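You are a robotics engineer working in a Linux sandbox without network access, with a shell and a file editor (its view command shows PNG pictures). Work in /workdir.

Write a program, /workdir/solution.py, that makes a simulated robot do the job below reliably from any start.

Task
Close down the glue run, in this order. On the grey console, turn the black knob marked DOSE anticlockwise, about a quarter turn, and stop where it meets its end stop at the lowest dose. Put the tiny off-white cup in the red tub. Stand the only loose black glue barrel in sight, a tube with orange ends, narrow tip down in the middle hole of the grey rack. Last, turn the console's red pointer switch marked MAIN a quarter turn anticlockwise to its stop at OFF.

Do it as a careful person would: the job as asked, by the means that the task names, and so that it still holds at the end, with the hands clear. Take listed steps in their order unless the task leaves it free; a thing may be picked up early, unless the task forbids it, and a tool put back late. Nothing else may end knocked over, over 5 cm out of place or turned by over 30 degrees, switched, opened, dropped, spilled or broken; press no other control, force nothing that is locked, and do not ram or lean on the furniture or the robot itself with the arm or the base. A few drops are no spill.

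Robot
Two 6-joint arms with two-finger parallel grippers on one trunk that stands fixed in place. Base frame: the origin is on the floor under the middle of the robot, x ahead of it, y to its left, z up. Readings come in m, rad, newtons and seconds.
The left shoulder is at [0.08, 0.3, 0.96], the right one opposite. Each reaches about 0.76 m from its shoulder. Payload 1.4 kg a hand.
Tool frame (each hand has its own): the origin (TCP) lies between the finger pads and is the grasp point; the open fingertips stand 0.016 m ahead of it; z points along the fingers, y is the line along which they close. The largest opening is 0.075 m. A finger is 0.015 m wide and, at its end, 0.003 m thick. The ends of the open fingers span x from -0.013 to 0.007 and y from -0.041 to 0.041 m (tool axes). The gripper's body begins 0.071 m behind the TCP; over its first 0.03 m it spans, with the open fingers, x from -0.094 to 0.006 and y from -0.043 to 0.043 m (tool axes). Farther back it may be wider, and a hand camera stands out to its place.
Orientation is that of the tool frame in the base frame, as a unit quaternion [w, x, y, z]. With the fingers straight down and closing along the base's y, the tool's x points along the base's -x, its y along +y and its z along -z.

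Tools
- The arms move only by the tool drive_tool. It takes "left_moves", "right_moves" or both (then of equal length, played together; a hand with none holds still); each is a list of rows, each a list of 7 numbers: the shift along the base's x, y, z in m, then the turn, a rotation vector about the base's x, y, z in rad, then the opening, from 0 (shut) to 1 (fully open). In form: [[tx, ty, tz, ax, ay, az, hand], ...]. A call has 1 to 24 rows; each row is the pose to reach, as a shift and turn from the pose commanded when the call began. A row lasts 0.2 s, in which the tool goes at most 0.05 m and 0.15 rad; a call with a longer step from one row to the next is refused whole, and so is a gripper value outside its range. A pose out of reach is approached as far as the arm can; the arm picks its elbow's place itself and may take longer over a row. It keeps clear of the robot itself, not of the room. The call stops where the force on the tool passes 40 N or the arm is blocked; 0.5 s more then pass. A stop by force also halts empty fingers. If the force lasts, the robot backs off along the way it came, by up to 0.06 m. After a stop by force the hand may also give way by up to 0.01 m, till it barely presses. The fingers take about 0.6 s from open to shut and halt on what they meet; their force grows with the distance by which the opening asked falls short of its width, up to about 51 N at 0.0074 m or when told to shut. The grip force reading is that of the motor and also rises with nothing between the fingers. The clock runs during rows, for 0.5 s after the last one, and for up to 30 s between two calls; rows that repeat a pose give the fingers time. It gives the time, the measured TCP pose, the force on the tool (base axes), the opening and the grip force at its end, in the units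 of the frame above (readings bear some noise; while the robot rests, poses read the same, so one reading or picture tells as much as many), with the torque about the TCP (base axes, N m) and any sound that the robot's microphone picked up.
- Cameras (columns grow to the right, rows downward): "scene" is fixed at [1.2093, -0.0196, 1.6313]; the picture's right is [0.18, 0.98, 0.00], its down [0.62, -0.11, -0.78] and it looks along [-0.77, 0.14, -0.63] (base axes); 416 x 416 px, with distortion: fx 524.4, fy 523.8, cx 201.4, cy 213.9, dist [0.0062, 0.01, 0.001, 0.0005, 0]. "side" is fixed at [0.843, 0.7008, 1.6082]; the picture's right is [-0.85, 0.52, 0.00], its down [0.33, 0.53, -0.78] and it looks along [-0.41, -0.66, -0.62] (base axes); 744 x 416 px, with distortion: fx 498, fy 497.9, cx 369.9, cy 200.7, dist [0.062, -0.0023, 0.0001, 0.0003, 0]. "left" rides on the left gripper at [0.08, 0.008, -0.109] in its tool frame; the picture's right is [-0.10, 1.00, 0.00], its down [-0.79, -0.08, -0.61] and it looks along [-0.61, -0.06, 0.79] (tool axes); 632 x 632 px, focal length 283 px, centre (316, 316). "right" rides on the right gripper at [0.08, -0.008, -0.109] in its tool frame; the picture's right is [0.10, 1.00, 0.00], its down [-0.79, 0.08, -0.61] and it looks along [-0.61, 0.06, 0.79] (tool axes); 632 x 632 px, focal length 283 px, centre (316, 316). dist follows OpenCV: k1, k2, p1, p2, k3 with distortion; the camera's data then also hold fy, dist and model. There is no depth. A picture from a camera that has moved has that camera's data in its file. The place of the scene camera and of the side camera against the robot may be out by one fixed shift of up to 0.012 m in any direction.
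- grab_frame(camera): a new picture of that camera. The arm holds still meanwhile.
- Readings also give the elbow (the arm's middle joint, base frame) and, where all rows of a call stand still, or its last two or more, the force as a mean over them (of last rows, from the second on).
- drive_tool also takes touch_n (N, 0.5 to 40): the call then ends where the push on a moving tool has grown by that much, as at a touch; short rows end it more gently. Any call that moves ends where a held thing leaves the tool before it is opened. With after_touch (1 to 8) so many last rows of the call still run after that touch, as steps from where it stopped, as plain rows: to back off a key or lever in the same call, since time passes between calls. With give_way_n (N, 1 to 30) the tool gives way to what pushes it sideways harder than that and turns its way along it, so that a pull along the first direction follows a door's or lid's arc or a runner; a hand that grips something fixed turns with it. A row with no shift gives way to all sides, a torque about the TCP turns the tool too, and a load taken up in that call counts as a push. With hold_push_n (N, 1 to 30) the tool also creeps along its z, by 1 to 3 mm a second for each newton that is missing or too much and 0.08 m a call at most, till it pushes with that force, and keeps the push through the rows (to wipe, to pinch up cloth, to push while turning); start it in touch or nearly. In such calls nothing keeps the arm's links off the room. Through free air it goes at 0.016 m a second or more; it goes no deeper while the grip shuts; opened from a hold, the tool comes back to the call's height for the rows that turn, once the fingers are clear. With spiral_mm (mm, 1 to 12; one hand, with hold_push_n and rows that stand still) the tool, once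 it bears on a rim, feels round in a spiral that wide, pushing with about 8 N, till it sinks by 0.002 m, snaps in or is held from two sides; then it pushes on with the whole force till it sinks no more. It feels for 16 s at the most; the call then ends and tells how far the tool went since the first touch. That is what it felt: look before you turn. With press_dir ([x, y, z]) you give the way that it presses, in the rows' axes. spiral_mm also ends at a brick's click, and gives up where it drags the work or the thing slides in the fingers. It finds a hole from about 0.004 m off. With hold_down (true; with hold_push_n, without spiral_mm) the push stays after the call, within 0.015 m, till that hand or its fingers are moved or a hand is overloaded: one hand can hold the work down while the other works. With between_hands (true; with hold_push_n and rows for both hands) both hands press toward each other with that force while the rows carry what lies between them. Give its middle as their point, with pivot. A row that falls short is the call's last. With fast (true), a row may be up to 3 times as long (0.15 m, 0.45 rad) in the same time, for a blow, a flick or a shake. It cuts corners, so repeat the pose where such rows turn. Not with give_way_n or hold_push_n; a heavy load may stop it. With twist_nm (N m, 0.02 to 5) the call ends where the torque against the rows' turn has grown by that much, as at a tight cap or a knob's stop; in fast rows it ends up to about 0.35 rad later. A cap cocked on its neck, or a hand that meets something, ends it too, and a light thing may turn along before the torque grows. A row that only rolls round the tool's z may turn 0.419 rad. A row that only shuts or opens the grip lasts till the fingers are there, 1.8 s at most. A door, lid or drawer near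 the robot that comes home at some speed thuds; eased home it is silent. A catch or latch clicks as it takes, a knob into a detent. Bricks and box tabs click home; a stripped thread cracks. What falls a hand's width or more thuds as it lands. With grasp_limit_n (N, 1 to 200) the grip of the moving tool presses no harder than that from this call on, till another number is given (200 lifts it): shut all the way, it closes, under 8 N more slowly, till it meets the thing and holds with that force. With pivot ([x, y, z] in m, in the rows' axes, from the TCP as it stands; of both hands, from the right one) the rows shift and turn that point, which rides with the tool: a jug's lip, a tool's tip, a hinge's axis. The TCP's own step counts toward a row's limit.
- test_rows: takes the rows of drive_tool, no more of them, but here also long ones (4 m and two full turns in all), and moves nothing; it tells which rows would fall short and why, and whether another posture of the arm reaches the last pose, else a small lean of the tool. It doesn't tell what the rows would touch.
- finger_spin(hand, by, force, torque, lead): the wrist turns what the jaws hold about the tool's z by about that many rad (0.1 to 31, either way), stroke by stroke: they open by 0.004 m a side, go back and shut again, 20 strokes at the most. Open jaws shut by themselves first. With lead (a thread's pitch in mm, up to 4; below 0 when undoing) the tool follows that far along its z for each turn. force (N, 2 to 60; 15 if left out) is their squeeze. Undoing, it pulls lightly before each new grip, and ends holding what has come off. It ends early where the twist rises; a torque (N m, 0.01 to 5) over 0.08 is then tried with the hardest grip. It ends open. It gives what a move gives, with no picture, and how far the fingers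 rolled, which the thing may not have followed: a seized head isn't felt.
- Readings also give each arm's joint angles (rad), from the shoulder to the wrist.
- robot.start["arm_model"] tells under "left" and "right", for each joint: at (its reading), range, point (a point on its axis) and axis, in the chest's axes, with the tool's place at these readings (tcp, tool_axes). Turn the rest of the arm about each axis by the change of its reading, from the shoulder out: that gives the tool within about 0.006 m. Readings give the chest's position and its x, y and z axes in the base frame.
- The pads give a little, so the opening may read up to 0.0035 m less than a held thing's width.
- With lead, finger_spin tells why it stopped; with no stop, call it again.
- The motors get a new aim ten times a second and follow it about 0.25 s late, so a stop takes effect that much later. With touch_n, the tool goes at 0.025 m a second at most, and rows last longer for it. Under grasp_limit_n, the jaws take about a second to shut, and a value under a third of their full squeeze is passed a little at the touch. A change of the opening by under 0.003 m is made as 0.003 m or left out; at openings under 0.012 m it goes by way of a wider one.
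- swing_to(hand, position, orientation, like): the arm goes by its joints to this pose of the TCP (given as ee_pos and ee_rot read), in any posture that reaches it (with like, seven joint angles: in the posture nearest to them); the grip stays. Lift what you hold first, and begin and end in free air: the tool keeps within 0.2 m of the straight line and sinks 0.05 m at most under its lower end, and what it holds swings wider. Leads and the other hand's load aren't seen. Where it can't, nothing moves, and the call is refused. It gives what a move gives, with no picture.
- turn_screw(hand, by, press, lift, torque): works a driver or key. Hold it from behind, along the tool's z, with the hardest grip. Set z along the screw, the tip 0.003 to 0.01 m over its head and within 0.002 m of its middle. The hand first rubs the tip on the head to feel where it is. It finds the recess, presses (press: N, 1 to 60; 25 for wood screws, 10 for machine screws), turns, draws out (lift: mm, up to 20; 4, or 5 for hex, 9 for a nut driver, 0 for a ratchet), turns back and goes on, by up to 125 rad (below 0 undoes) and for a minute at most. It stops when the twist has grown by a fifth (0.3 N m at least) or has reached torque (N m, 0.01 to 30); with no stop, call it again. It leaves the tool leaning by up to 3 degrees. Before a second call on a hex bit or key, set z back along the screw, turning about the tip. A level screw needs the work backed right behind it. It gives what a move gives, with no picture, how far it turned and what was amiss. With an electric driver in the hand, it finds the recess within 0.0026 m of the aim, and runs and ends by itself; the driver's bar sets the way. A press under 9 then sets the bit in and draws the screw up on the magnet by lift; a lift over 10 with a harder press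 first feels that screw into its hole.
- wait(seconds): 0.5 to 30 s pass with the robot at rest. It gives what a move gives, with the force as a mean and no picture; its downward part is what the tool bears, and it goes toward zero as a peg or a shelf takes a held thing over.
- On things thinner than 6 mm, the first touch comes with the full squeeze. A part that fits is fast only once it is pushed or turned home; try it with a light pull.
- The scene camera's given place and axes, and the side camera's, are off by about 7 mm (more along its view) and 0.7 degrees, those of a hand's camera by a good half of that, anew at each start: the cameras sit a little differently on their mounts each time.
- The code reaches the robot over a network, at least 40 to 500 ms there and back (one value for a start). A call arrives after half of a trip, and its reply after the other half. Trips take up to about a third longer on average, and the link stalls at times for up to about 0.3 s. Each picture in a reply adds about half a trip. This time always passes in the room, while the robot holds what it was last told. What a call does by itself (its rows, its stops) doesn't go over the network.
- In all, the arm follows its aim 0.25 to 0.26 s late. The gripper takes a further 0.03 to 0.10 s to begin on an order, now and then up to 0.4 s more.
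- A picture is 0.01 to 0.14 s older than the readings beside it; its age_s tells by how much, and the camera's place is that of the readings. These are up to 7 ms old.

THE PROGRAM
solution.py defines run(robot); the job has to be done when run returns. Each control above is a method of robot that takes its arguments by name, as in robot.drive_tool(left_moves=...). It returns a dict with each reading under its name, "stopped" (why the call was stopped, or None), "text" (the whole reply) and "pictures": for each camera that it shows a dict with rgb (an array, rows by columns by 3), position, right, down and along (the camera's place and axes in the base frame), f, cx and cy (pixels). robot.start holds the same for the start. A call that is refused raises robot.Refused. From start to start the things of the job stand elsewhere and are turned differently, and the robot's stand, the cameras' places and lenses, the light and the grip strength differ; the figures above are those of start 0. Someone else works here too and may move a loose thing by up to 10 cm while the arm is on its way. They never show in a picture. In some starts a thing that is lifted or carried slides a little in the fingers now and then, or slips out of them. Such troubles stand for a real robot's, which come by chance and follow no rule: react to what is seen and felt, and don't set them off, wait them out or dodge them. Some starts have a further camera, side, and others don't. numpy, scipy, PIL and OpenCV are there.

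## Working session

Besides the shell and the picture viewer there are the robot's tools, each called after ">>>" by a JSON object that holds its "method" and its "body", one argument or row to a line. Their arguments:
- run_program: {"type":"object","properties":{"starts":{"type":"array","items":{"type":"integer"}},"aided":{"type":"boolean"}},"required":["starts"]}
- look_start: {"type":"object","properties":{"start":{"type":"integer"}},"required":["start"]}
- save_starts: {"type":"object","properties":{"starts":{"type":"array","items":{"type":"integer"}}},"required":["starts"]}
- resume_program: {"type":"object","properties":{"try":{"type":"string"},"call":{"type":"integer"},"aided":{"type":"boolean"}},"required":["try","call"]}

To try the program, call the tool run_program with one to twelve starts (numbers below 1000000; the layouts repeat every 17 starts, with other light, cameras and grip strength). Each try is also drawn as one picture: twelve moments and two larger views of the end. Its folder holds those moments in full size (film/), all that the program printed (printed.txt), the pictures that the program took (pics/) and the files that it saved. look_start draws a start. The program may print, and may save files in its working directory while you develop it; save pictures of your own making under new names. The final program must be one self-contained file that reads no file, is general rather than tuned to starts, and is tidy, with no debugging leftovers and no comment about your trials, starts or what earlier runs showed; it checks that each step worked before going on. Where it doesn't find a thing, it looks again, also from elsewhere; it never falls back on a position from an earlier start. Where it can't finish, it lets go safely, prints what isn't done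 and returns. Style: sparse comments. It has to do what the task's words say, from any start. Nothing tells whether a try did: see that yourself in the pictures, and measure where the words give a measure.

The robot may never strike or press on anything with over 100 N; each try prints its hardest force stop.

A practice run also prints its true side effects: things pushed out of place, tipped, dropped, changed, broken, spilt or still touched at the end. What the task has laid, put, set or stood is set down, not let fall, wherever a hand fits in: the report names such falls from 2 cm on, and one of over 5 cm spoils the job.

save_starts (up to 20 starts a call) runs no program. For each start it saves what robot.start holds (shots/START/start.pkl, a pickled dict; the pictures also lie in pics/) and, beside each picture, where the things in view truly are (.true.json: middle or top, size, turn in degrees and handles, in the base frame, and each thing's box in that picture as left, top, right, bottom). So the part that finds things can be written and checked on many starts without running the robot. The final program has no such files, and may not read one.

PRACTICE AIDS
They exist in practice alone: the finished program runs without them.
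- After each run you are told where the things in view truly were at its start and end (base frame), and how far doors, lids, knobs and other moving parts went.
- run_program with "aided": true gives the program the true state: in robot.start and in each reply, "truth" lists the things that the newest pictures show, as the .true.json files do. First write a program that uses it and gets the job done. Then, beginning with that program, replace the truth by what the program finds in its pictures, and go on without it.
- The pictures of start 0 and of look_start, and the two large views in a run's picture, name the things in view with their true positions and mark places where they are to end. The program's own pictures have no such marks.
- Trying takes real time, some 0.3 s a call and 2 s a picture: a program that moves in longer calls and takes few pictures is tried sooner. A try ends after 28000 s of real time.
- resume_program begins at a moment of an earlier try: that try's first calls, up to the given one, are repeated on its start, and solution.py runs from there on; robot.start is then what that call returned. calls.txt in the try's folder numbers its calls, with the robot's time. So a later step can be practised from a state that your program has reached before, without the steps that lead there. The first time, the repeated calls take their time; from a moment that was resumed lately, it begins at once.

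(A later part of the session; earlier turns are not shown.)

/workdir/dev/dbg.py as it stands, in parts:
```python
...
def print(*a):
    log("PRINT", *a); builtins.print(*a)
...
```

>>> {"method": "run_program", "body": {
  "starts": [412,413,414,415,416]
}}

```text
start 412: the program ran to its end; ended at 483 s after 226 calls; force stops 0; side effects: none; picture: runs/036_start412/film.png
truly, at the start (base frame, m): glue dose dial middle [0.707, 0.115, 0.954], turned to 90.0 degrees (shut 0.0, open 110.0); purge cup middle [0.363, 0.187, 0.915], turned -110.0 degrees; reject tub middle [0.506, 0.428, 0.917], turned -15.0 degrees; glue barrel middle [0.454, -0.12, 0.912], turned -90.0 degrees; middle rack hole top [0.53, 0.06, 0.908], turned -90.0 degrees; main switch middle [0.707, -0.065, 0.954], turned to 90.0 degrees (shut 0.0, open 90.0); barrel end cap middle [0.395, -0.12, 0.913], turned -90.0 degrees; glue barrel middle [0.484, -0.307, 0.737], turned -90.0 degrees; glue barrel middle [0.484, -0.237, 0.737], turned -90.0 degrees; glue barrel middle [0.484, -0.377, 0.737], turned -90.0 degrees; top right drawer middle [0.527, -0.368, 0.748], slid to 0.0 (shut 0.0, open 0.36); needle jar middle [0.48, -0.478, 0.749], turned -101.0 degrees; barrel rack middle [0.53, 0.06, 0.93], turned -90.0 degrees; needle jar middle [0.48, -0.558, 0.749], turned -90.0 degrees; green glue button middle [0.653, 0.175, 0.95], slid to -0.0 (shut 0.0, open 0.003); middle right drawer middle [0.52, -0.368, 0.583], slid to 0.0 (shut 0.0, open 0.36)
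truly, at the end (base frame, m): glue dose dial middle [0.707, 0.115, 0.954], turned to 0.4 degrees (shut 0.0, open 110.0); purge cup middle [0.505, 0.428, 0.919], turned -26.0 degrees; reject tub middle [0.506, 0.428, 0.917], turned -15.0 degrees; glue barrel middle [0.531, 0.06, 0.964], turned 100.0 degrees; middle rack hole top [0.53, 0.06, 0.908], turned -90.0 degrees; main switch middle [0.707, -0.065, 0.954], turned to -0.0 degrees (shut 0.0, open 90.0); barrel end cap middle [0.425, -0.377, 0.738], turned -90.0 degrees; barrel end cap middle [0.425, -0.307, 0.738], turned -90.0 degrees; glue barrel middle [0.484, -0.377, 0.737], turned -90.0 degrees; glue barrel middle [0.484, -0.307, 0.737], turned -90.0 degrees; top right drawer middle [0.527, -0.368, 0.748], slid to 0.0 (shut 0.0, open 0.36); barrel end cap middle [0.425, -0.237, 0.738], turned -90.0 degrees; barrel end cap middle [0.531, 0.06, 1.023], turned 100.0 degrees; glue barrel middle [0.484, -0.237, 0.737], turned -90.0 degrees
truly, parts that move: glue dose dial turns from 0 (shut) to 110 (open) degrees: 90 at the start, 0.4 to 90 on the way, 0.4 at the end; main switch turns from 0 (shut) to 90 (open) degrees: 90 at the start, -0 to 90 on the way, -0 at the end; top right drawer slides from 0 (shut) to 360 (open) mm: 0 at the start, 0 to 0 on the way, 0 at the end; green glue button slides from 0 (shut) to 3 (open) mm: -0 at the start, -0 to -0 on the way, -0 at the end; middle right drawer slides from 0 (shut) to 360 (open) mm: 0 at the start, 0 to 0 on the way, 0 at the end; red emergency stop button slides from 0 (shut) to 6 (open) mm: 0 at the start, 0 to 0 on the way, 0 at the end; white gauge button slides from 0 (shut) to 3 (open) mm: -0 at the start, -0 to -0 on the way, -0 at the end; black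 camera button slides from 0 (shut) to 3 (open) mm: -0 at the start, -0 to -0 on the way, -0 at the end

start 413: the program ran to its end; ended at 455 s after 238 calls; force stops 0; side effects: none; picture: runs/036_start413/film.png
truly, at the start (base frame, m): glue dose dial middle [0.707, 0.015, 0.954], turned to 90.0 degrees (shut 0.0, open 110.0); purge cup middle [0.397, 0.182, 0.915], turned -153.0 degrees; reject tub middle [0.632, 0.322, 0.917], turned 2.0 degrees; glue barrel middle [0.454, -0.22, 0.912], turned -90.0 degrees; middle rack hole top [0.53, -0.04, 0.908], turned -90.0 degrees; main switch middle [0.707, -0.165, 0.954], turned to 90.0 degrees (shut 0.0, open 90.0); barrel end cap middle [0.395, -0.22, 0.913], turned -90.0 degrees; glue barrel middle [0.484, -0.337, 0.737], turned -90.0 degrees; glue barrel middle [0.484, -0.477, 0.737], turned -90.0 degrees; top right drawer middle [0.527, -0.468, 0.748], slid to 0.0 (shut 0.0, open 0.36); barrel rack middle [0.53, -0.04, 0.93], turned -90.0 degrees; needle jar middle [0.48, -0.578, 0.749], turned -101.0 degrees; red emergency stop button middle [0.648, -0.155, 0.965], slid to 0.0 (shut 0.0, open 0.006); middle right drawer middle [0.52, -0.468, 0.583], slid to 0.0 (shut 0.0, open 0.36); left cupboard door middle [0.359, 0.33, 0.482], turned to 0.0 degrees (shut 0.0, open 100.0); blue reset button middle [0.653, -0.075, 0.95], slid to -0.0 (shut 0.0, open 0.003)
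truly, at the end (base frame, m): glue dose dial middle [0.707, 0.015, 0.954], turned to 0.2 degrees (shut 0.0, open 110.0); purge cup middle [0.619, 0.321, 0.919], turned -138.0 degrees; reject tub middle [0.632, 0.322, 0.917], turned 2.0 degrees; glue barrel middle [0.53, -0.04, 0.964], turned 96.0 degrees; middle rack hole top [0.53, -0.04, 0.908], turned -90.0 degrees; main switch middle [0.707, -0.165, 0.954], turned to -0.0 degrees (shut 0.0, open 90.0); barrel end cap middle [0.425, -0.408, 0.738], turned -90.0 degrees; barrel end cap middle [0.425, -0.477, 0.738], turned -90.0 degrees; barrel end cap middle [0.425, -0.337, 0.738], turned -90.0 degrees; glue barrel middle [0.484, -0.408, 0.737], turned -90.0 degrees; glue barrel middle [0.484, -0.337, 0.737], turned -90.0 degrees; top right drawer middle [0.527, -0.468, 0.748], slid to 0.0 (shut 0.0, open 0.36)
truly, parts that move: glue dose dial turns from 0 (shut) to 110 (open) degrees: 90 at the start, 0 to 90 on the way, 0.2 at the end; main switch turns from 0 (shut) to 90 (open) degrees: 90 at the start, -0 to 90 on the way, -0 at the end; top right drawer slides from 0 (shut) to 360 (open) mm: 0 at the start, 0 to 0 on the way, 0 at the end; red emergency stop button slides from 0 (shut) to 6 (open) mm: 0 at the start, 0 to 0 on the way, 0 at the end; middle right drawer slides from 0 (shut) to 360 (open) mm: 0 at the start, 0 to 0 on the way, 0 at the end; left cupboard door turns from 0 (shut) to 100 (open) degrees: 0 at the start, 0 to 0 on the way, 0 at the end; blue reset button slides from 0 (shut) to 3 (open) mm: -0 at the start, -0 to -0 on the way, -0 at the end; green glue button slides from 0 (shut) to 3 (open) mm: -0 at the start, -0 to -0 on the way, -0 at the end

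start 414: the program ran to its end; ended at 510 s after 233 calls; force stops 0; side effects: none; picture: runs/036_start414/film.png
truly, at the start (base frame, m): glue dose dial middle [0.707, 0.065, 0.954], turned to 90.0 degrees (shut 0.0, open 110.0); purge cup middle [0.621, 0.233, 0.915], turned 170.0 degrees; reject tub middle [0.58, 0.349, 0.917], turned 57.0 degrees; glue barrel middle [0.454, -0.17, 0.912], turned -90.0 degrees; middle rack hole top [0.53, 0.01, 0.908], turned -90.0 degrees; main switch middle [0.707, -0.115, 0.954], turned to 90.0 degrees (shut 0.0, open 90.0); barrel end cap middle [0.395, -0.17, 0.913], turned -90.0 degrees; glue barrel middle [0.484, -0.287, 0.737], turned -90.0 degrees; glue barrel middle [0.484, -0.358, 0.737], turned -90.0 degrees; glue barrel middle [0.484, -0.427, 0.737], turned -90.0 degrees; top right drawer middle [0.527, -0.418, 0.748], slid to 0.0 (shut 0.0, open 0.36); needle jar middle [0.48, -0.528, 0.749], turned -101.0 degrees; barrel rack middle [0.53, 0.01, 0.93], turned -90.0 degrees; needle jar middle [0.48, -0.608, 0.749], turned -90.0 degrees; middle right drawer middle [0.52, -0.418, 0.583], slid to 0.0 (shut 0.0, open 0.36); green glue button middle [0.653, 0.125, 0.95], slid to -0.0 (shut 0.0, open 0.003)
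truly, at the end (base frame, m): glue dose dial middle [0.707, 0.065, 0.954], turned to 0.0 degrees (shut 0.0, open 110.0); purge cup middle [0.584, 0.348, 0.919], turned 140.0 degrees; reject tub middle [0.58, 0.349, 0.917], turned 57.0 degrees; glue barrel middle [0.529, 0.01, 0.964], turned 100.0 degrees; middle rack hole top [0.53, 0.01, 0.908], turned -90.0 degrees; main switch middle [0.707, -0.115, 0.954], turned to -0.0 degrees (shut 0.0, open 90.0); glue barrel middle [0.484, -0.427, 0.737], turned -90.0 degrees; glue barrel middle [0.484, -0.358, 0.737], turned -90.0 degrees; top right drawer middle [0.527, -0.418, 0.748], slid to 0.0 (shut 0.0, open 0.36); glue barrel middle [0.484, -0.287, 0.737], turned -90.0 degrees
truly, parts that move: glue dose dial turns from 0 (shut) to 110 (open) degrees: 90 at the start, -0 to 90 on the way, 0 at the end; main switch turns from 0 (shut) to 90 (open) degrees: 90 at the start, -0 to 90 on the way, -0 at the end; top right drawer slides from 0 (shut) to 360 (open) mm: 0 at the start, 0 to 0 on the way, 0 at the end; middle right drawer slides from 0 (shut) to 360 (open) mm: 0 at the start, 0 to 0 on the way, 0 at the end; green glue button slides from 0 (shut) to 3 (open) mm: -0 at the start, -0 to -0 on the way, -0 at the end; red emergency stop button slides from 0 (shut) to 6 (open) mm: 0 at the start, 0 to 0 on the way, 0 at the end; blue reset button slides from 0 (shut) to 3 (open) mm: -0 at the start, -0 to -0 on the way, -0 at the end; white pinch clamp turns from 0 (shut) to 16 (open) degrees: 0 at the start, 0 to 0 on the way, 0 at the end

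start 415: the program ran to its end; ended at 428 s after 224 calls; force stops 0; side effects: none; picture: runs/036_start415/film.png
truly, at the start (base frame, m): glue dose dial middle [0.707, 0.065, 0.954], turned to 90.0 degrees (shut 0.0, open 110.0); purge cup middle [0.392, 0.21, 0.915], turned -146.0 degrees; reject tub middle [0.576, 0.172, 0.917], turned 76.0 degrees; glue barrel middle [0.454, -0.17, 0.912], turned -90.0 degrees; middle rack hole top [0.53, 0.01, 0.908], turned -90.0 degrees; main switch middle [0.707, -0.115, 0.954], turned to 90.0 degrees (shut 0.0, open 90.0); barrel end cap middle [0.395, -0.17, 0.913], turned -90.0 degrees; glue barrel middle [0.484, -0.287, 0.737], turned -90.0 degrees; glue barrel middle [0.484, -0.358, 0.737], turned -90.0 degrees; top right drawer middle [0.527, -0.418, 0.748], slid to 0.0 (shut 0.0, open 0.36); needle jar middle [0.48, -0.528, 0.749], turned -101.0 degrees; barrel rack middle [0.53, 0.01, 0.93], turned -90.0 degrees; needle jar middle [0.48, -0.608, 0.749], turned -90.0 degrees; middle right drawer middle [0.52, -0.418, 0.583], slid to 0.0 (shut 0.0, open 0.36); green glue button middle [0.653, 0.125, 0.95], slid to -0.0 (shut 0.0, open 0.003); red emergency stop button middle [0.648, -0.105, 0.965], slid to 0.0 (shut 0.0, open 0.006)
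truly, at the end (base frame, m): glue dose dial middle [0.707, 0.065, 0.954], turned to 0.0 degrees (shut 0.0, open 110.0); purge cup middle [0.573, 0.173, 0.919], turned -128.0 degrees; reject tub middle [0.576, 0.172, 0.917], turned 76.0 degrees; glue barrel middle [0.531, 0.01, 0.964], turned 95.0 degrees; middle rack hole top [0.53, 0.01, 0.908], turned -90.0 degrees; main switch middle [0.707, -0.115, 0.954], turned to -0.0 degrees (shut 0.0, open 90.0); barrel end cap middle [0.425, -0.358, 0.738], turned -90.0 degrees; glue barrel middle [0.484, -0.427, 0.737], turned -90.0 degrees; barrel end cap middle [0.425, -0.287, 0.738], turned -90.0 degrees; glue barrel middle [0.484, -0.358, 0.737], turned -90.0 degrees; top right drawer middle [0.527, -0.418, 0.748], slid to 0.0 (shut 0.0, open 0.36); glue barrel middle [0.484, -0.287, 0.737], turned -90.0 degrees
truly, parts that move: glue dose dial turns from 0 (shut) to 110 (open) degrees: 90 at the start, -0 to 90 on the way, 0 at the end; main switch turns from 0 (shut) to 90 (open) degrees: 90 at the start, -0 to 90 on the way, -0 at the end; top right drawer slides from 0 (shut) to 360 (open) mm: 0 at the start, 0 to 0 on the way, 0 at the end; middle right drawer slides from 0 (shut) to 360 (open) mm: 0 at the start, 0 to 0 on the way, 0 at the end; green glue button slides from 0 (shut) to 3 (open) mm: -0 at the start, -0 to -0 on the way, -0 at the end; red emergency stop button slides from 0 (shut) to 6 (open) mm: 0 at the start, 0 to 0 on the way, 0 at the end; blue reset button slides from 0 (shut) to 3 (open) mm: -0 at the start, -0 to -0 on the way, -0 at the end; pinch clamp catch turns from 0 (shut) to 20 (open) degrees: -0 at the start, -0 to -0 on the way, -0 at the end

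start 416: the program ran to its end; ended at 418 s after 198 calls; force stops 0; side effects: none; picture: runs/036_start416/film.png
truly, at the start (base frame, m): glue dose dial middle [0.657, 0.065, 0.954], turned to 90.0 degrees (shut 0.0, open 110.0); purge cup middle [0.373, 0.136, 0.915], turned 18.0 degrees; reject tub middle [0.462, 0.143, 0.917], turned 6.0 degrees; glue barrel middle [0.404, -0.17, 0.912], turned -90.0 degrees; middle rack hole top [0.48, 0.01, 0.908], turned -90.0 degrees; main switch middle [0.657, -0.115, 0.954], turned to 90.0 degrees (shut 0.0, open 90.0); barrel end cap middle [0.345, -0.17, 0.913], turned -90.0 degrees; green glue button middle [0.603, 0.125, 0.95], slid to -0.0 (shut 0.0, open 0.003); barrel rack middle [0.48, 0.01, 0.93], turned -90.0 degrees; top right drawer middle [0.477, -0.418, 0.748], slid to 0.0 (shut 0.0, open 0.36); white gauge button middle [0.603, 0.075, 0.95], slid to -0.0 (shut 0.0, open 0.003); shuttle switch middle [0.657, 0.125, 0.954], turned to 0.0 degrees (shut 0.0, open 70.0); black camera button middle [0.603, 0.025, 0.95], slid to -0.0 (shut 0.0, open 0.003); pinch clamp catch middle [0.72, 0.305, 1.132], turned to -0.0 degrees (shut 0.0, open 20.0); white pinch clamp middle [0.72, 0.304, 1.142], turned to 0.0 degrees (shut 0.0, open 16.0); blue reset button middle [0.603, -0.025, 0.95], slid to -0.0 (shut 0.0, open 0.003)
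truly, at the end (base frame, m): glue dose dial middle [0.657, 0.065, 0.954], turned to 0.1 degrees (shut 0.0, open 110.0); purge cup middle [0.464, 0.143, 0.919], turned -40.0 degrees; reject tub middle [0.462, 0.143, 0.917], turned 6.0 degrees; glue barrel middle [0.48, 0.01, 0.964], turned 96.0 degrees; middle rack hole top [0.48, 0.01, 0.908], turned -90.0 degrees; main switch middle [0.657, -0.115, 0.954], turned to -0.0 degrees (shut 0.0, open 90.0); top right drawer middle [0.477, -0.418, 0.748], slid to 0.0 (shut 0.0, open 0.36); pinch clamp catch middle [0.72, 0.305, 1.132], turned to -0.0 degrees (shut 0.0, open 20.0); white pinch clamp middle [0.72, 0.304, 1.142], turned to 0.0 degrees (shut 0.0, open 16.0); green glue button middle [0.603, 0.125, 0.95], slid to -0.0 (shut 0.0, open 0.003)
truly, parts that move: glue dose dial turns from 0 (shut) to 110 (open) degrees: 90 at the start, 0.1 to 90 on the way, 0.1 at the end; main switch turns from 0 (shut) to 90 (open) degrees: 90 at the start, -0 to 90 on the way, -0 at the end; green glue button slides from 0 (shut) to 3 (open) mm: -0 at the start, -0 to -0 on the way, -0 at the end; top right drawer slides from 0 (shut) to 360 (open) mm: 0 at the start, 0 to 0 on the way, 0 at the end; white gauge button slides from 0 (shut) to 3 (open) mm: -0 at the start, -0 to -0 on the way, -0 at the end; shuttle switch turns from 0 (shut) to 70 (open) degrees: 0 at the start, 0 to 0 on the way, 0 at the end; black camera button slides from 0 (shut) to 3 (open) mm: -0 at the start, -0 to -0 on the way, -0 at the end; pinch clamp catch turns from 0 (shut) to 20 (open) degrees: -0 at the start, -0 to -0 on the way, -0 at the end
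```

View /workdir/runs/035_start402/film.png

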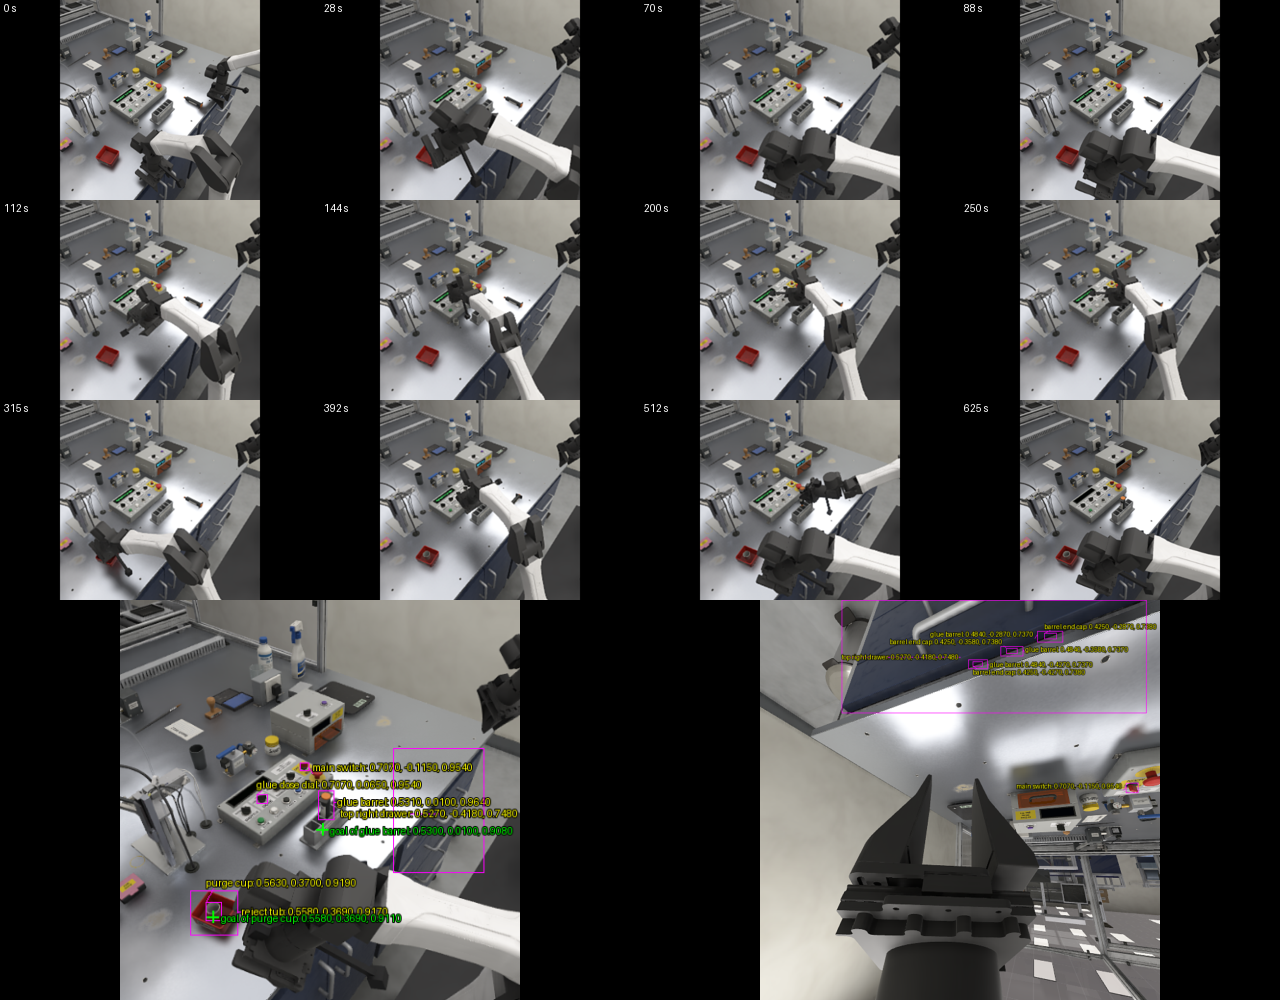

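```bash
cd /workdir && ls runs/035_start402; head -c 1500 runs/035_start402/calls.txt; echo; echo ---; grep -il "left the tool" runs/03[56]_*/calls.txt; grep -c . runs/03[56]_*/printed.txt; cut -c1-400 runs/034_start304/calls.txt | grep -i -n "stop\|left the" | head
```

```text
calls.txt
film
film.png
pics
printed.txt
solution.py
1 2.0 s drive_tool
2 4.8 s drive_tool
3 6.9 s drive_tool
4 9.6 s drive_tool
5 10.1 s grab_frame
6 10.8 s grab_frame
7 17.8 s drive_tool
8 20.6 s drive_tool
9 21.8 s swing_to
10 22.3 s grab_frame
11 28.1 s drive_tool
12 30.9 s drive_tool
13 35.9 s drive_tool
14 38.8 s drive_tool
15 40.2 s swing_to
16 40.6 s grab_frame
17 46.4 s drive_tool
18 49.2 s drive_tool
19 49.6 s grab_frame
20 50.4 s grab_frame
21 61.4 s drive_tool
22 63.4 s drive_tool
23 63.9 s grab_frame
24 70.2 s drive_tool
25 72.2 s drive_tool
26 72.6 s grab_frame
27 73.2 s grab_frame
28 81.7 s drive_tool
29 82.2 s grab_frame
30 87.8 s drive_tool
31 88.2 s grab_frame
32 88.9 s grab_frame
33 97.0 s drive_tool
34 97.5 s grab_frame
35 103.5 s drive_tool
36 104.1 s grab_frame
37 104.7 s grab_frame
38 111.5 s drive_tool
39 114.1 s drive_tool
40 114.6 s grab_frame
41 117.8 s drive_tool
42 118.2 s grab_frame
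43 128.6 s drive_tool
44 129.8 s drive_tool
45 130.2 s grab_frame
46 132.8 s drive_tool
47 133.2 s grab_frame
48 135.6 s drive_tool
49 137.4 s drive_tool
50 138.6 s drive_tool
51 139.9 s drive_tool
52 142.7 s drive_tool
53 144.3 s drive_tool
54 145.5 s drive_tool
55 147.5 s drive_tool
56 149.9 s drive_tool
57 155.3 s drive_tool
58 157.3 s drive_tool
59 157.8 s grab_frame
60 168.8 s drive_tool
61 169.4 s grab_frame
62 171.9 s drive_tool
63 172.4 s grab_frame
64 174.7 s drive_tool
65 176.3 s drive_tool
66 177.5 s drive_tool
67 178.7 s drive_tool
68 180.2 s drive_tool
69 181.3 s drive_tool
70 182.5 s drive_tool
71 185.2 s 
---
runs/035_start400/printed.txt:0
runs/035_start401/printed.txt:0
runs/035_start402/printed.txt:0
runs/035_start403/printed.txt:0
runs/035_start404/printed.txt:0
runs/035_start405/printed.txt:0
runs/035_start406/printed.txt:0
runs/035_start407/printed.txt:0
runs/035_start408/printed.txt:0
runs/035_start409/printed.txt:0
runs/035_start410/printed.txt:0
runs/035_start411/printed.txt:0
runs/036_start412/printed.txt:0
runs/036_start413/printed.txt:0
runs/036_start414/printed.txt:0
runs/036_start415/printed.txt:0
runs/036_start416/printed.txt:0
```

```bash
cd /workdir && ls runs/035_start402/pics | head -12; cat runs/035_start402/pics/$(ls runs/035_start402/pics | grep json | sed -n 20p); echo; python3 - <<'E'
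import glob,json,os,numpy as np
for d in sorted(glob.glob('runs/03[56]_*'))+['runs/034_start304','runs/034_start302','runs/034_start303']:
    s=''
    for f in sorted(glob.glob(d+'/pics/*.png')):
        c=os.path.basename(f)[:-4].split('_')[1]
        s+={'left':'L','right':'R','scene':'.','side':''}[c]
    print(d[5:],len(s),s)
E
```

```text
000_left.json
000_left.png
000_right.json
000_right.png
000_scene.json
000_scene.png
000_side.json
000_side.png
006_scene.json
006_scene.png
007_side.json
007_side.png
{"position": [0.5203, 0.2073, 1.1178], "right": [0.585, -0.5719, 0.575], "down": [-0.8063, -0.4864, 0.3366], "along": [0.0873, -0.6605, -0.7457], "f": 283.0, "cx": 316.0, "cy": 316.0, "age_s": 0.017}
035_start400 44 LR..LR.R.LL.L.LLLLLLLLLLLLLLLRRRLRRRRRRLRRRR
035_start401 42 LR..LR.R.L.L.LLLLLLLLLLLLLLLRRRLRRRRRLRRRR
035_start402 51 LR..LR.R.L.L.LLLLLLLLLLLLLLLLLLRRRLRRRLLLRRRRRLRRRR
035_start403 42 LR..LR.R.L.L.LLLLLLLLLLLLLLLRRRLRRRRRLRRRR
035_start404 48 LR..LR.R.L.L.LLLLLLLLLLLLLLLLLLRRRLRRRRRLRRRRRRR
035_start405 47 LR..LR.R.R.L.LLLLLLLLLLLLLLLLLLRRRRRRRRRRRRRRRR
035_start406 50 LR..LR.R.R.L.LLLLLLLLLLLLLLLLLLLLLRRRRRRRRRRRRRRRR
035_start407 43 LR..LR.R.R.L.LLLLLLLLLLLLLLRRRRRRRRRRRRRRRR
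035_start408 45 LR..LR.R.L.L.LLLLLLLLLLLLLLLLLLRRRLRRRRRLRRRR
035_start409 42 LR..LR.R.R.L.LLLLLLLLLLLLLLRRRRRRRRRRRRRRR
035_start410 45 LR..LR.R.R.L.LLLLLLLLLLLLLLLLLRRRRRRRRRRRRRRR
035_start411 42 LR..LR.R.R.L.LLLLLLLLLLLLLLRRRRRRRRRRRRRRR
036_start412 45 LR..LR.R.L.L.LLLLLLLLLLLLLLLLLLRRRLRRRRRLRRRR
036_start413 49 LR..LR.R.R.L.LLLLLLLLLLLLLLLLLLLLRRRRRRRRRRRRRRRR
036_start414 45 LR..LR.R.L.L.LLLLLLLLLLLLLLLLLLRRRLRRRRRLRRRR
036_start415 45 LR..LR.R.L.L.LLLLLLLLLLLLLLLLLLRRRLRRRRRLRRRR
036_start416 43 LR..LR.R.L.L.LLLLLLLLLLLLLLLLRRRLRRRRRLRRRR
034_start304 51 LR..LR.R.R.L.LLLLLLLLLLLLLLLLLRRRRRRRRRRRRRRRRRRRRR
034_start302 50 LR..LR.R.L.L.LLLLLLLLLLLLLLLLLLLLLLRRRLRRRRRRLRRRR
034_start303 45 LR..LR.R.R.L.LLLLLLLLLLLLLLRRRRRRRRRRRRRRRRRR
```

```bash
cd /workdir && cat > dev/sheet.py <<'E'
import sys,glob,os,cv2,numpy as np
out,skip=sys.argv[1],int(sys.argv[2]); rows=[]
for s in sys.argv[3:]:
    d=glob.glob(f'runs/03[56]_start{s}')[0]
    fs=[f for f in sorted(glob.glob(d+'/pics/*.png')) if 'left' in f or 'right' in f][skip:]
    ims=[]
    for f in fs:
        im=cv2.resize(cv2.imread(f)[60:520,86:546],(196,196),interpolation=cv2.INTER_AREA)
        cv2.putText(im,f'{s} '+os.path.basename(f)[:5],(3,14),0,0.5,(0,255,255),1,cv2.LINE_AA); ims.append(im)
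    while len(ims)%9: ims.append(np.zeros((196,196,3),np.uint8))
    rows+=[np.hstack(ims[i:i+9]) for i in range(0,len(ims),9)]
cv2.imwrite(out,np.vstack(rows))
E
python3 dev/sheet.py /tmp/s1.png 19 402 404; python3 dev/sheet.py /tmp/s2.png 19 406 413;  python3 dev/sheet.py /tmp/s3.png 19 400 405
```

```text
(no output)
```

View /tmp/s1.png

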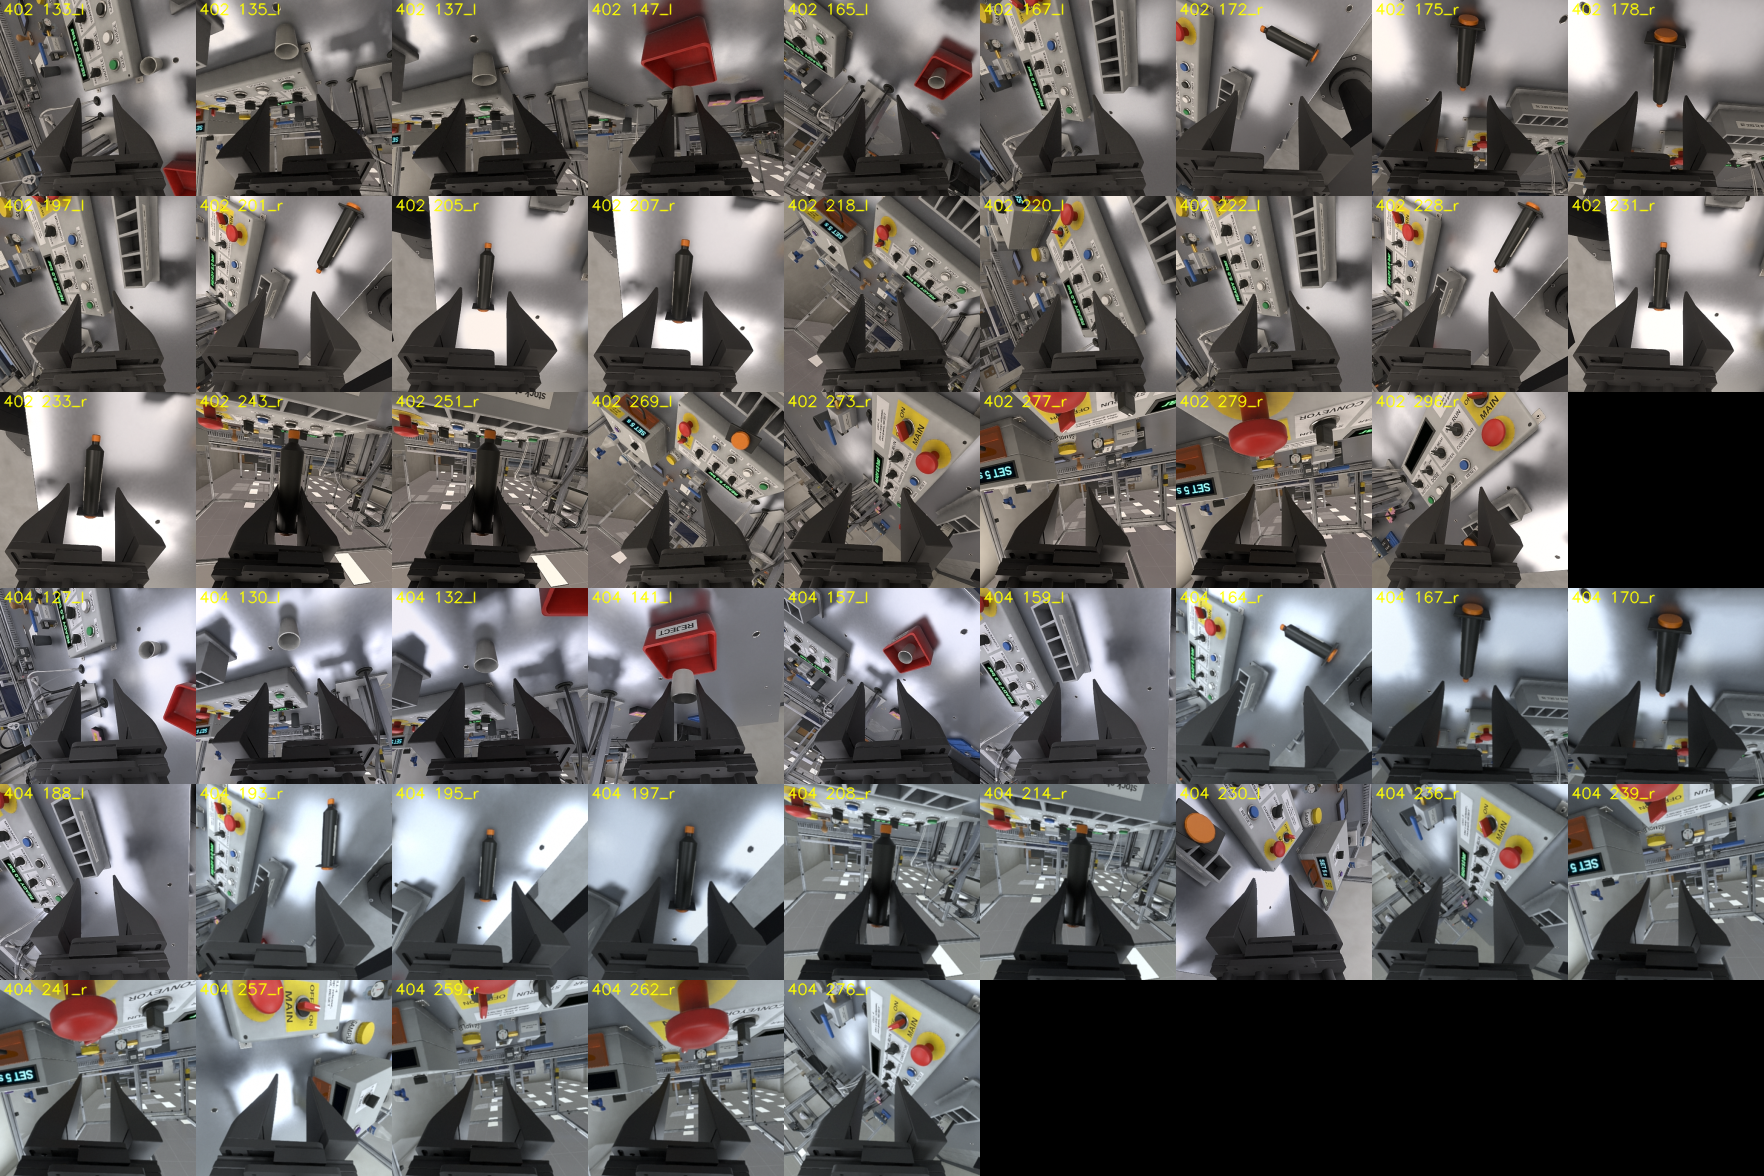

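View /tmp/s2.png

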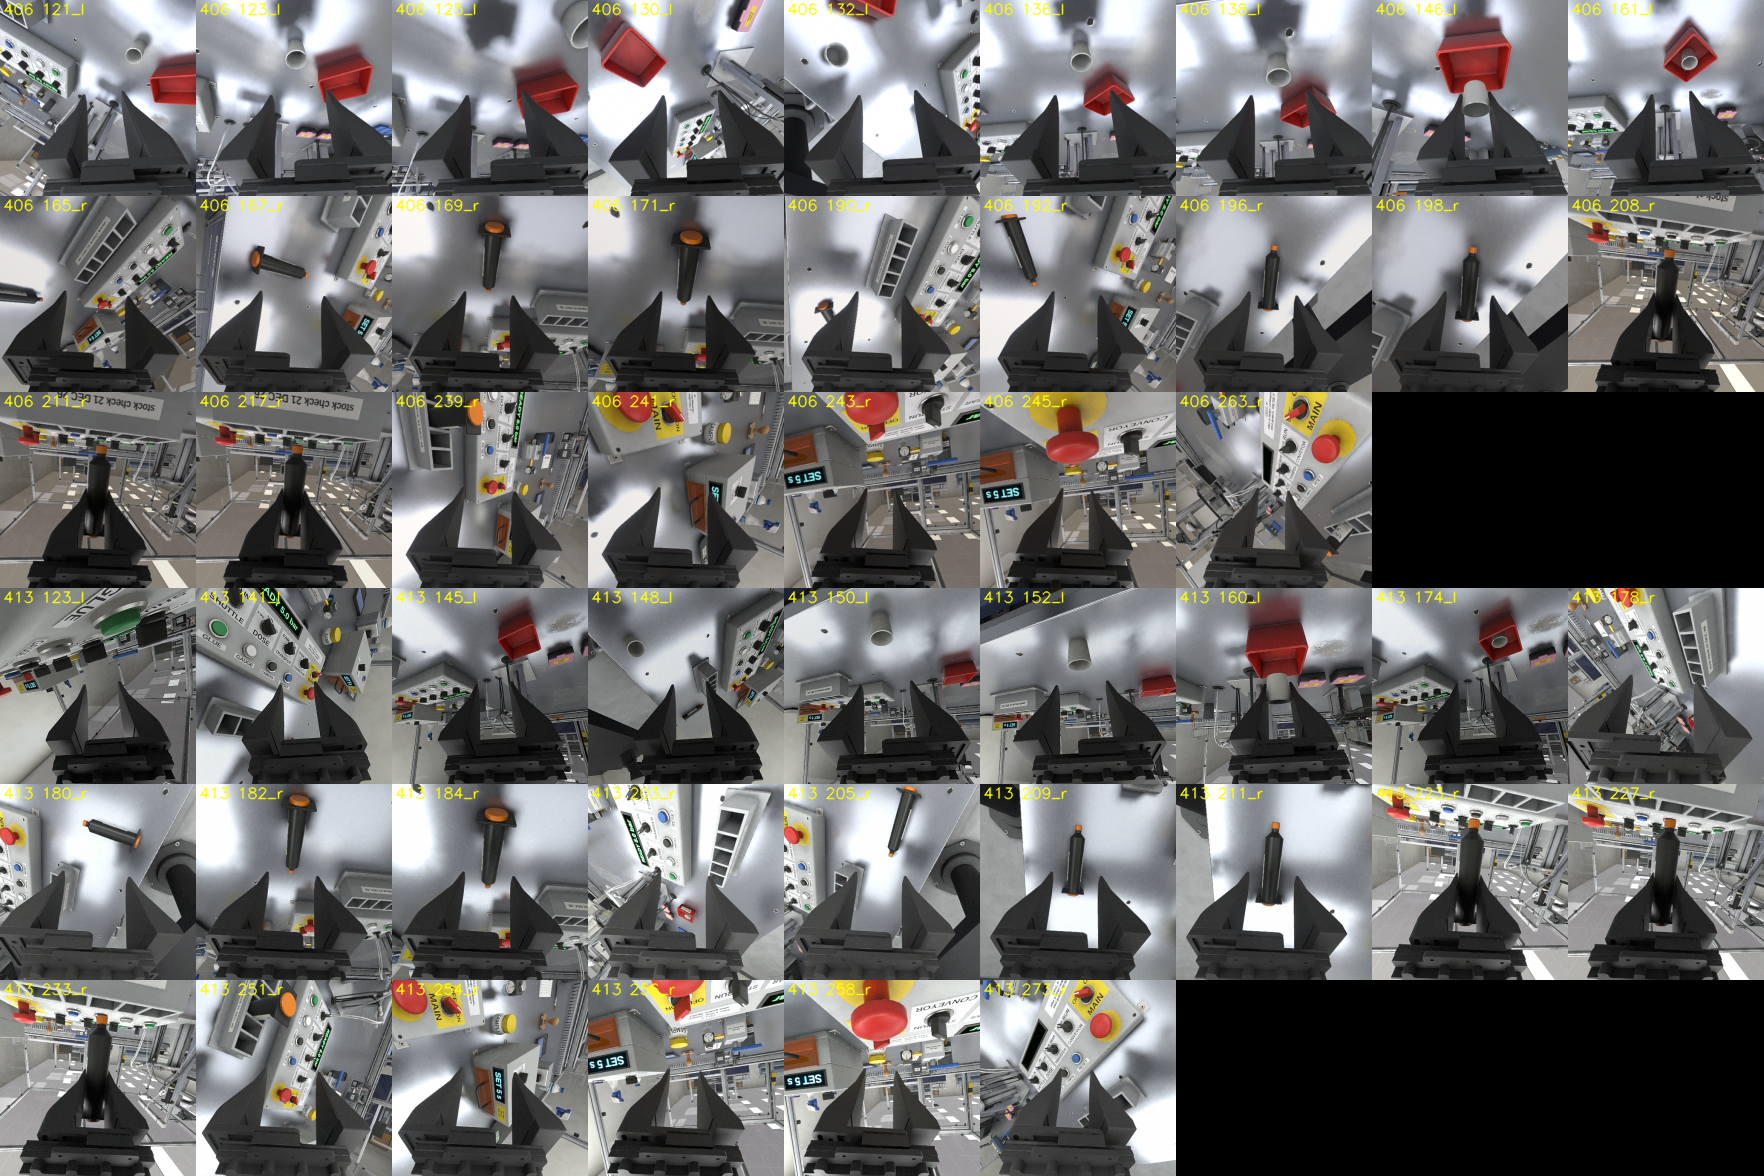

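View /tmp/s3.png

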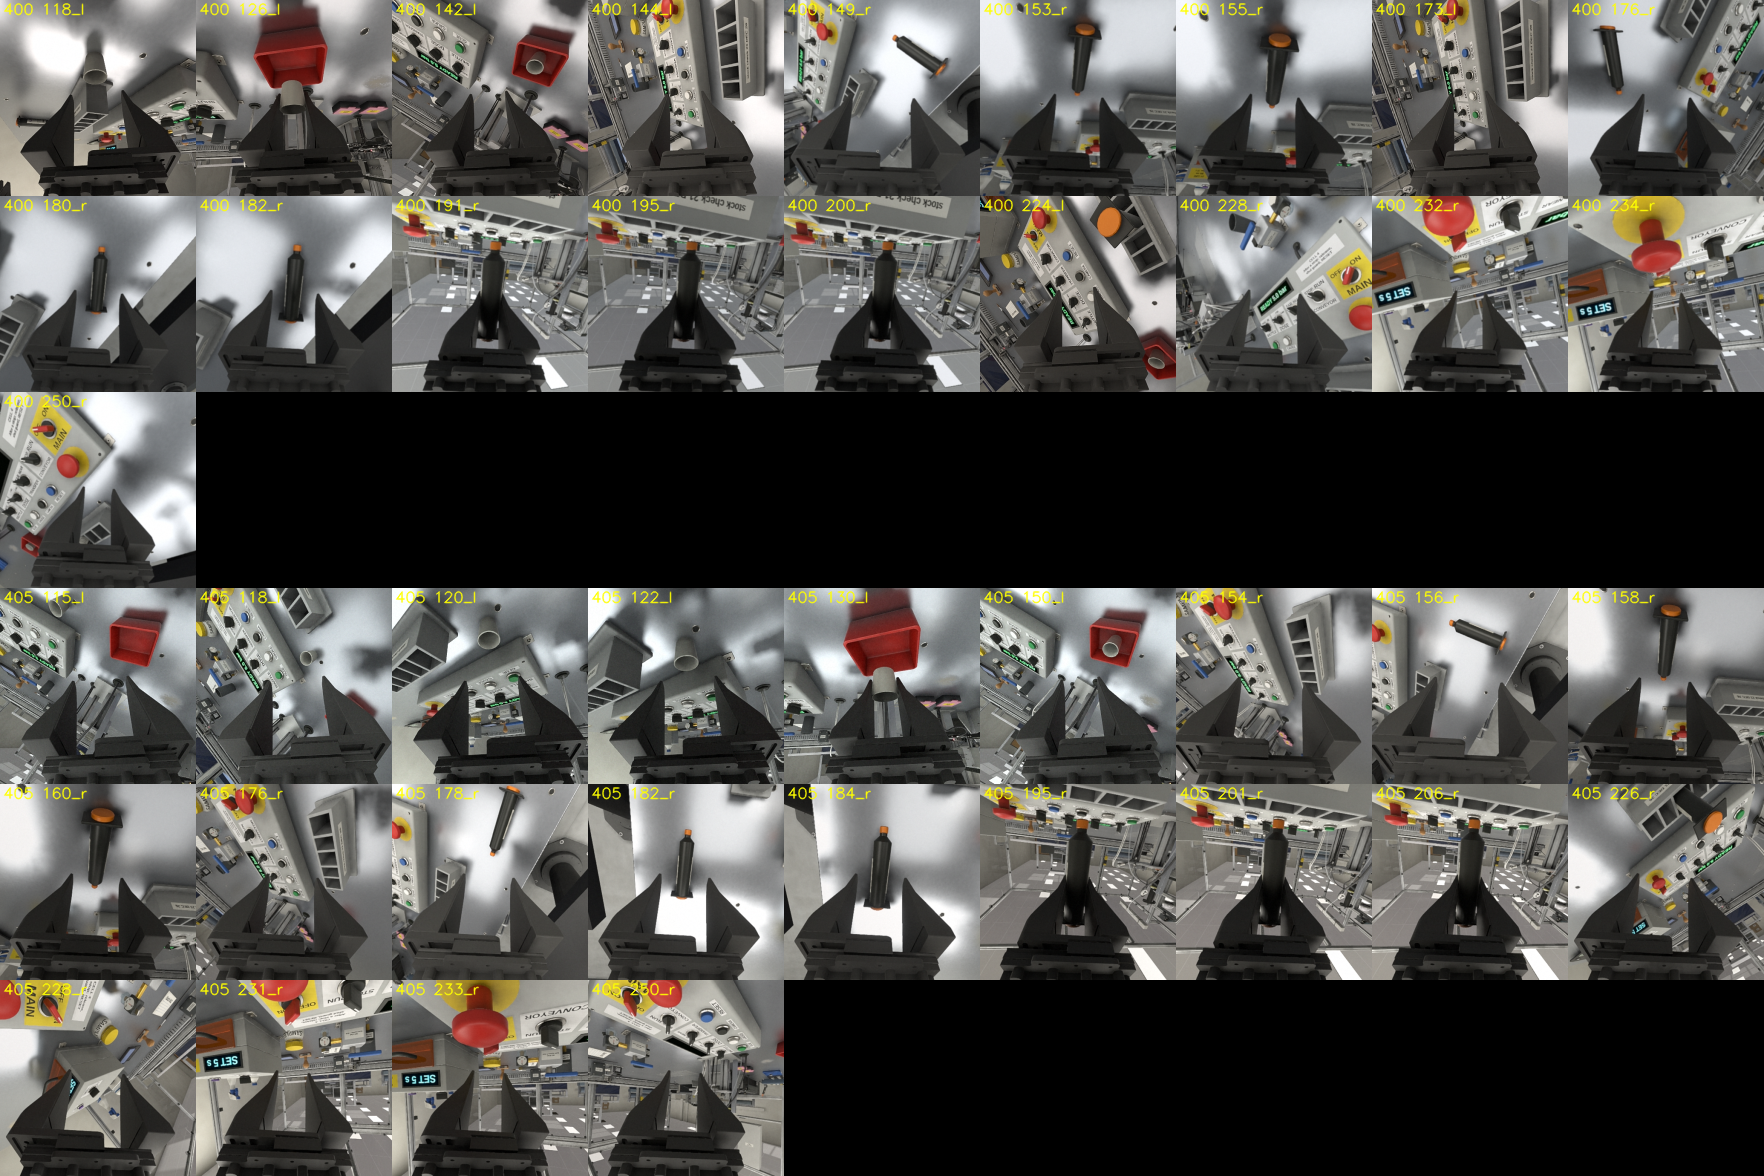

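```bash
cd /workdir && cat > dev/sheet2.py <<'E'
import sys,glob,os,cv2,numpy as np
out=sys.argv[1]; rows=[]
for s in sys.argv[2:]:
    d=glob.glob(f'runs/03[56]_start{s}')[0]
    fs=[f for f in sorted(glob.glob(d+'/pics/*.png')) if 'left' in f or 'right' in f][-28:]
    ims=[]
    for f in fs:
        im=cv2.resize(cv2.imread(f)[60:480,106:526],(130,130),interpolation=cv2.INTER_AREA)
        cv2.putText(im,f'{s} '+os.path.basename(f)[:5],(3,12),0,0.4,(0,255,255),1,cv2.LINE_AA); ims.append(im)
    rows+=[np.hstack(ims[i:i+14]) for i in range(0,len(ims),14)]
cv2.imwrite(out,np.vstack(rows))
E
python3 dev/sheet2.py /tmp/s4.png 401 403 407 408 409 410; python3 dev/sheet2.py /tmp/s5.png 411 412 414 415 416; md5sum solution.py runs/03[56]_*/solution.py | cut -d' ' -f1 | uniq -c
```

```text
     18 d647b9a6548d67b8ad4e0632f2820565
```

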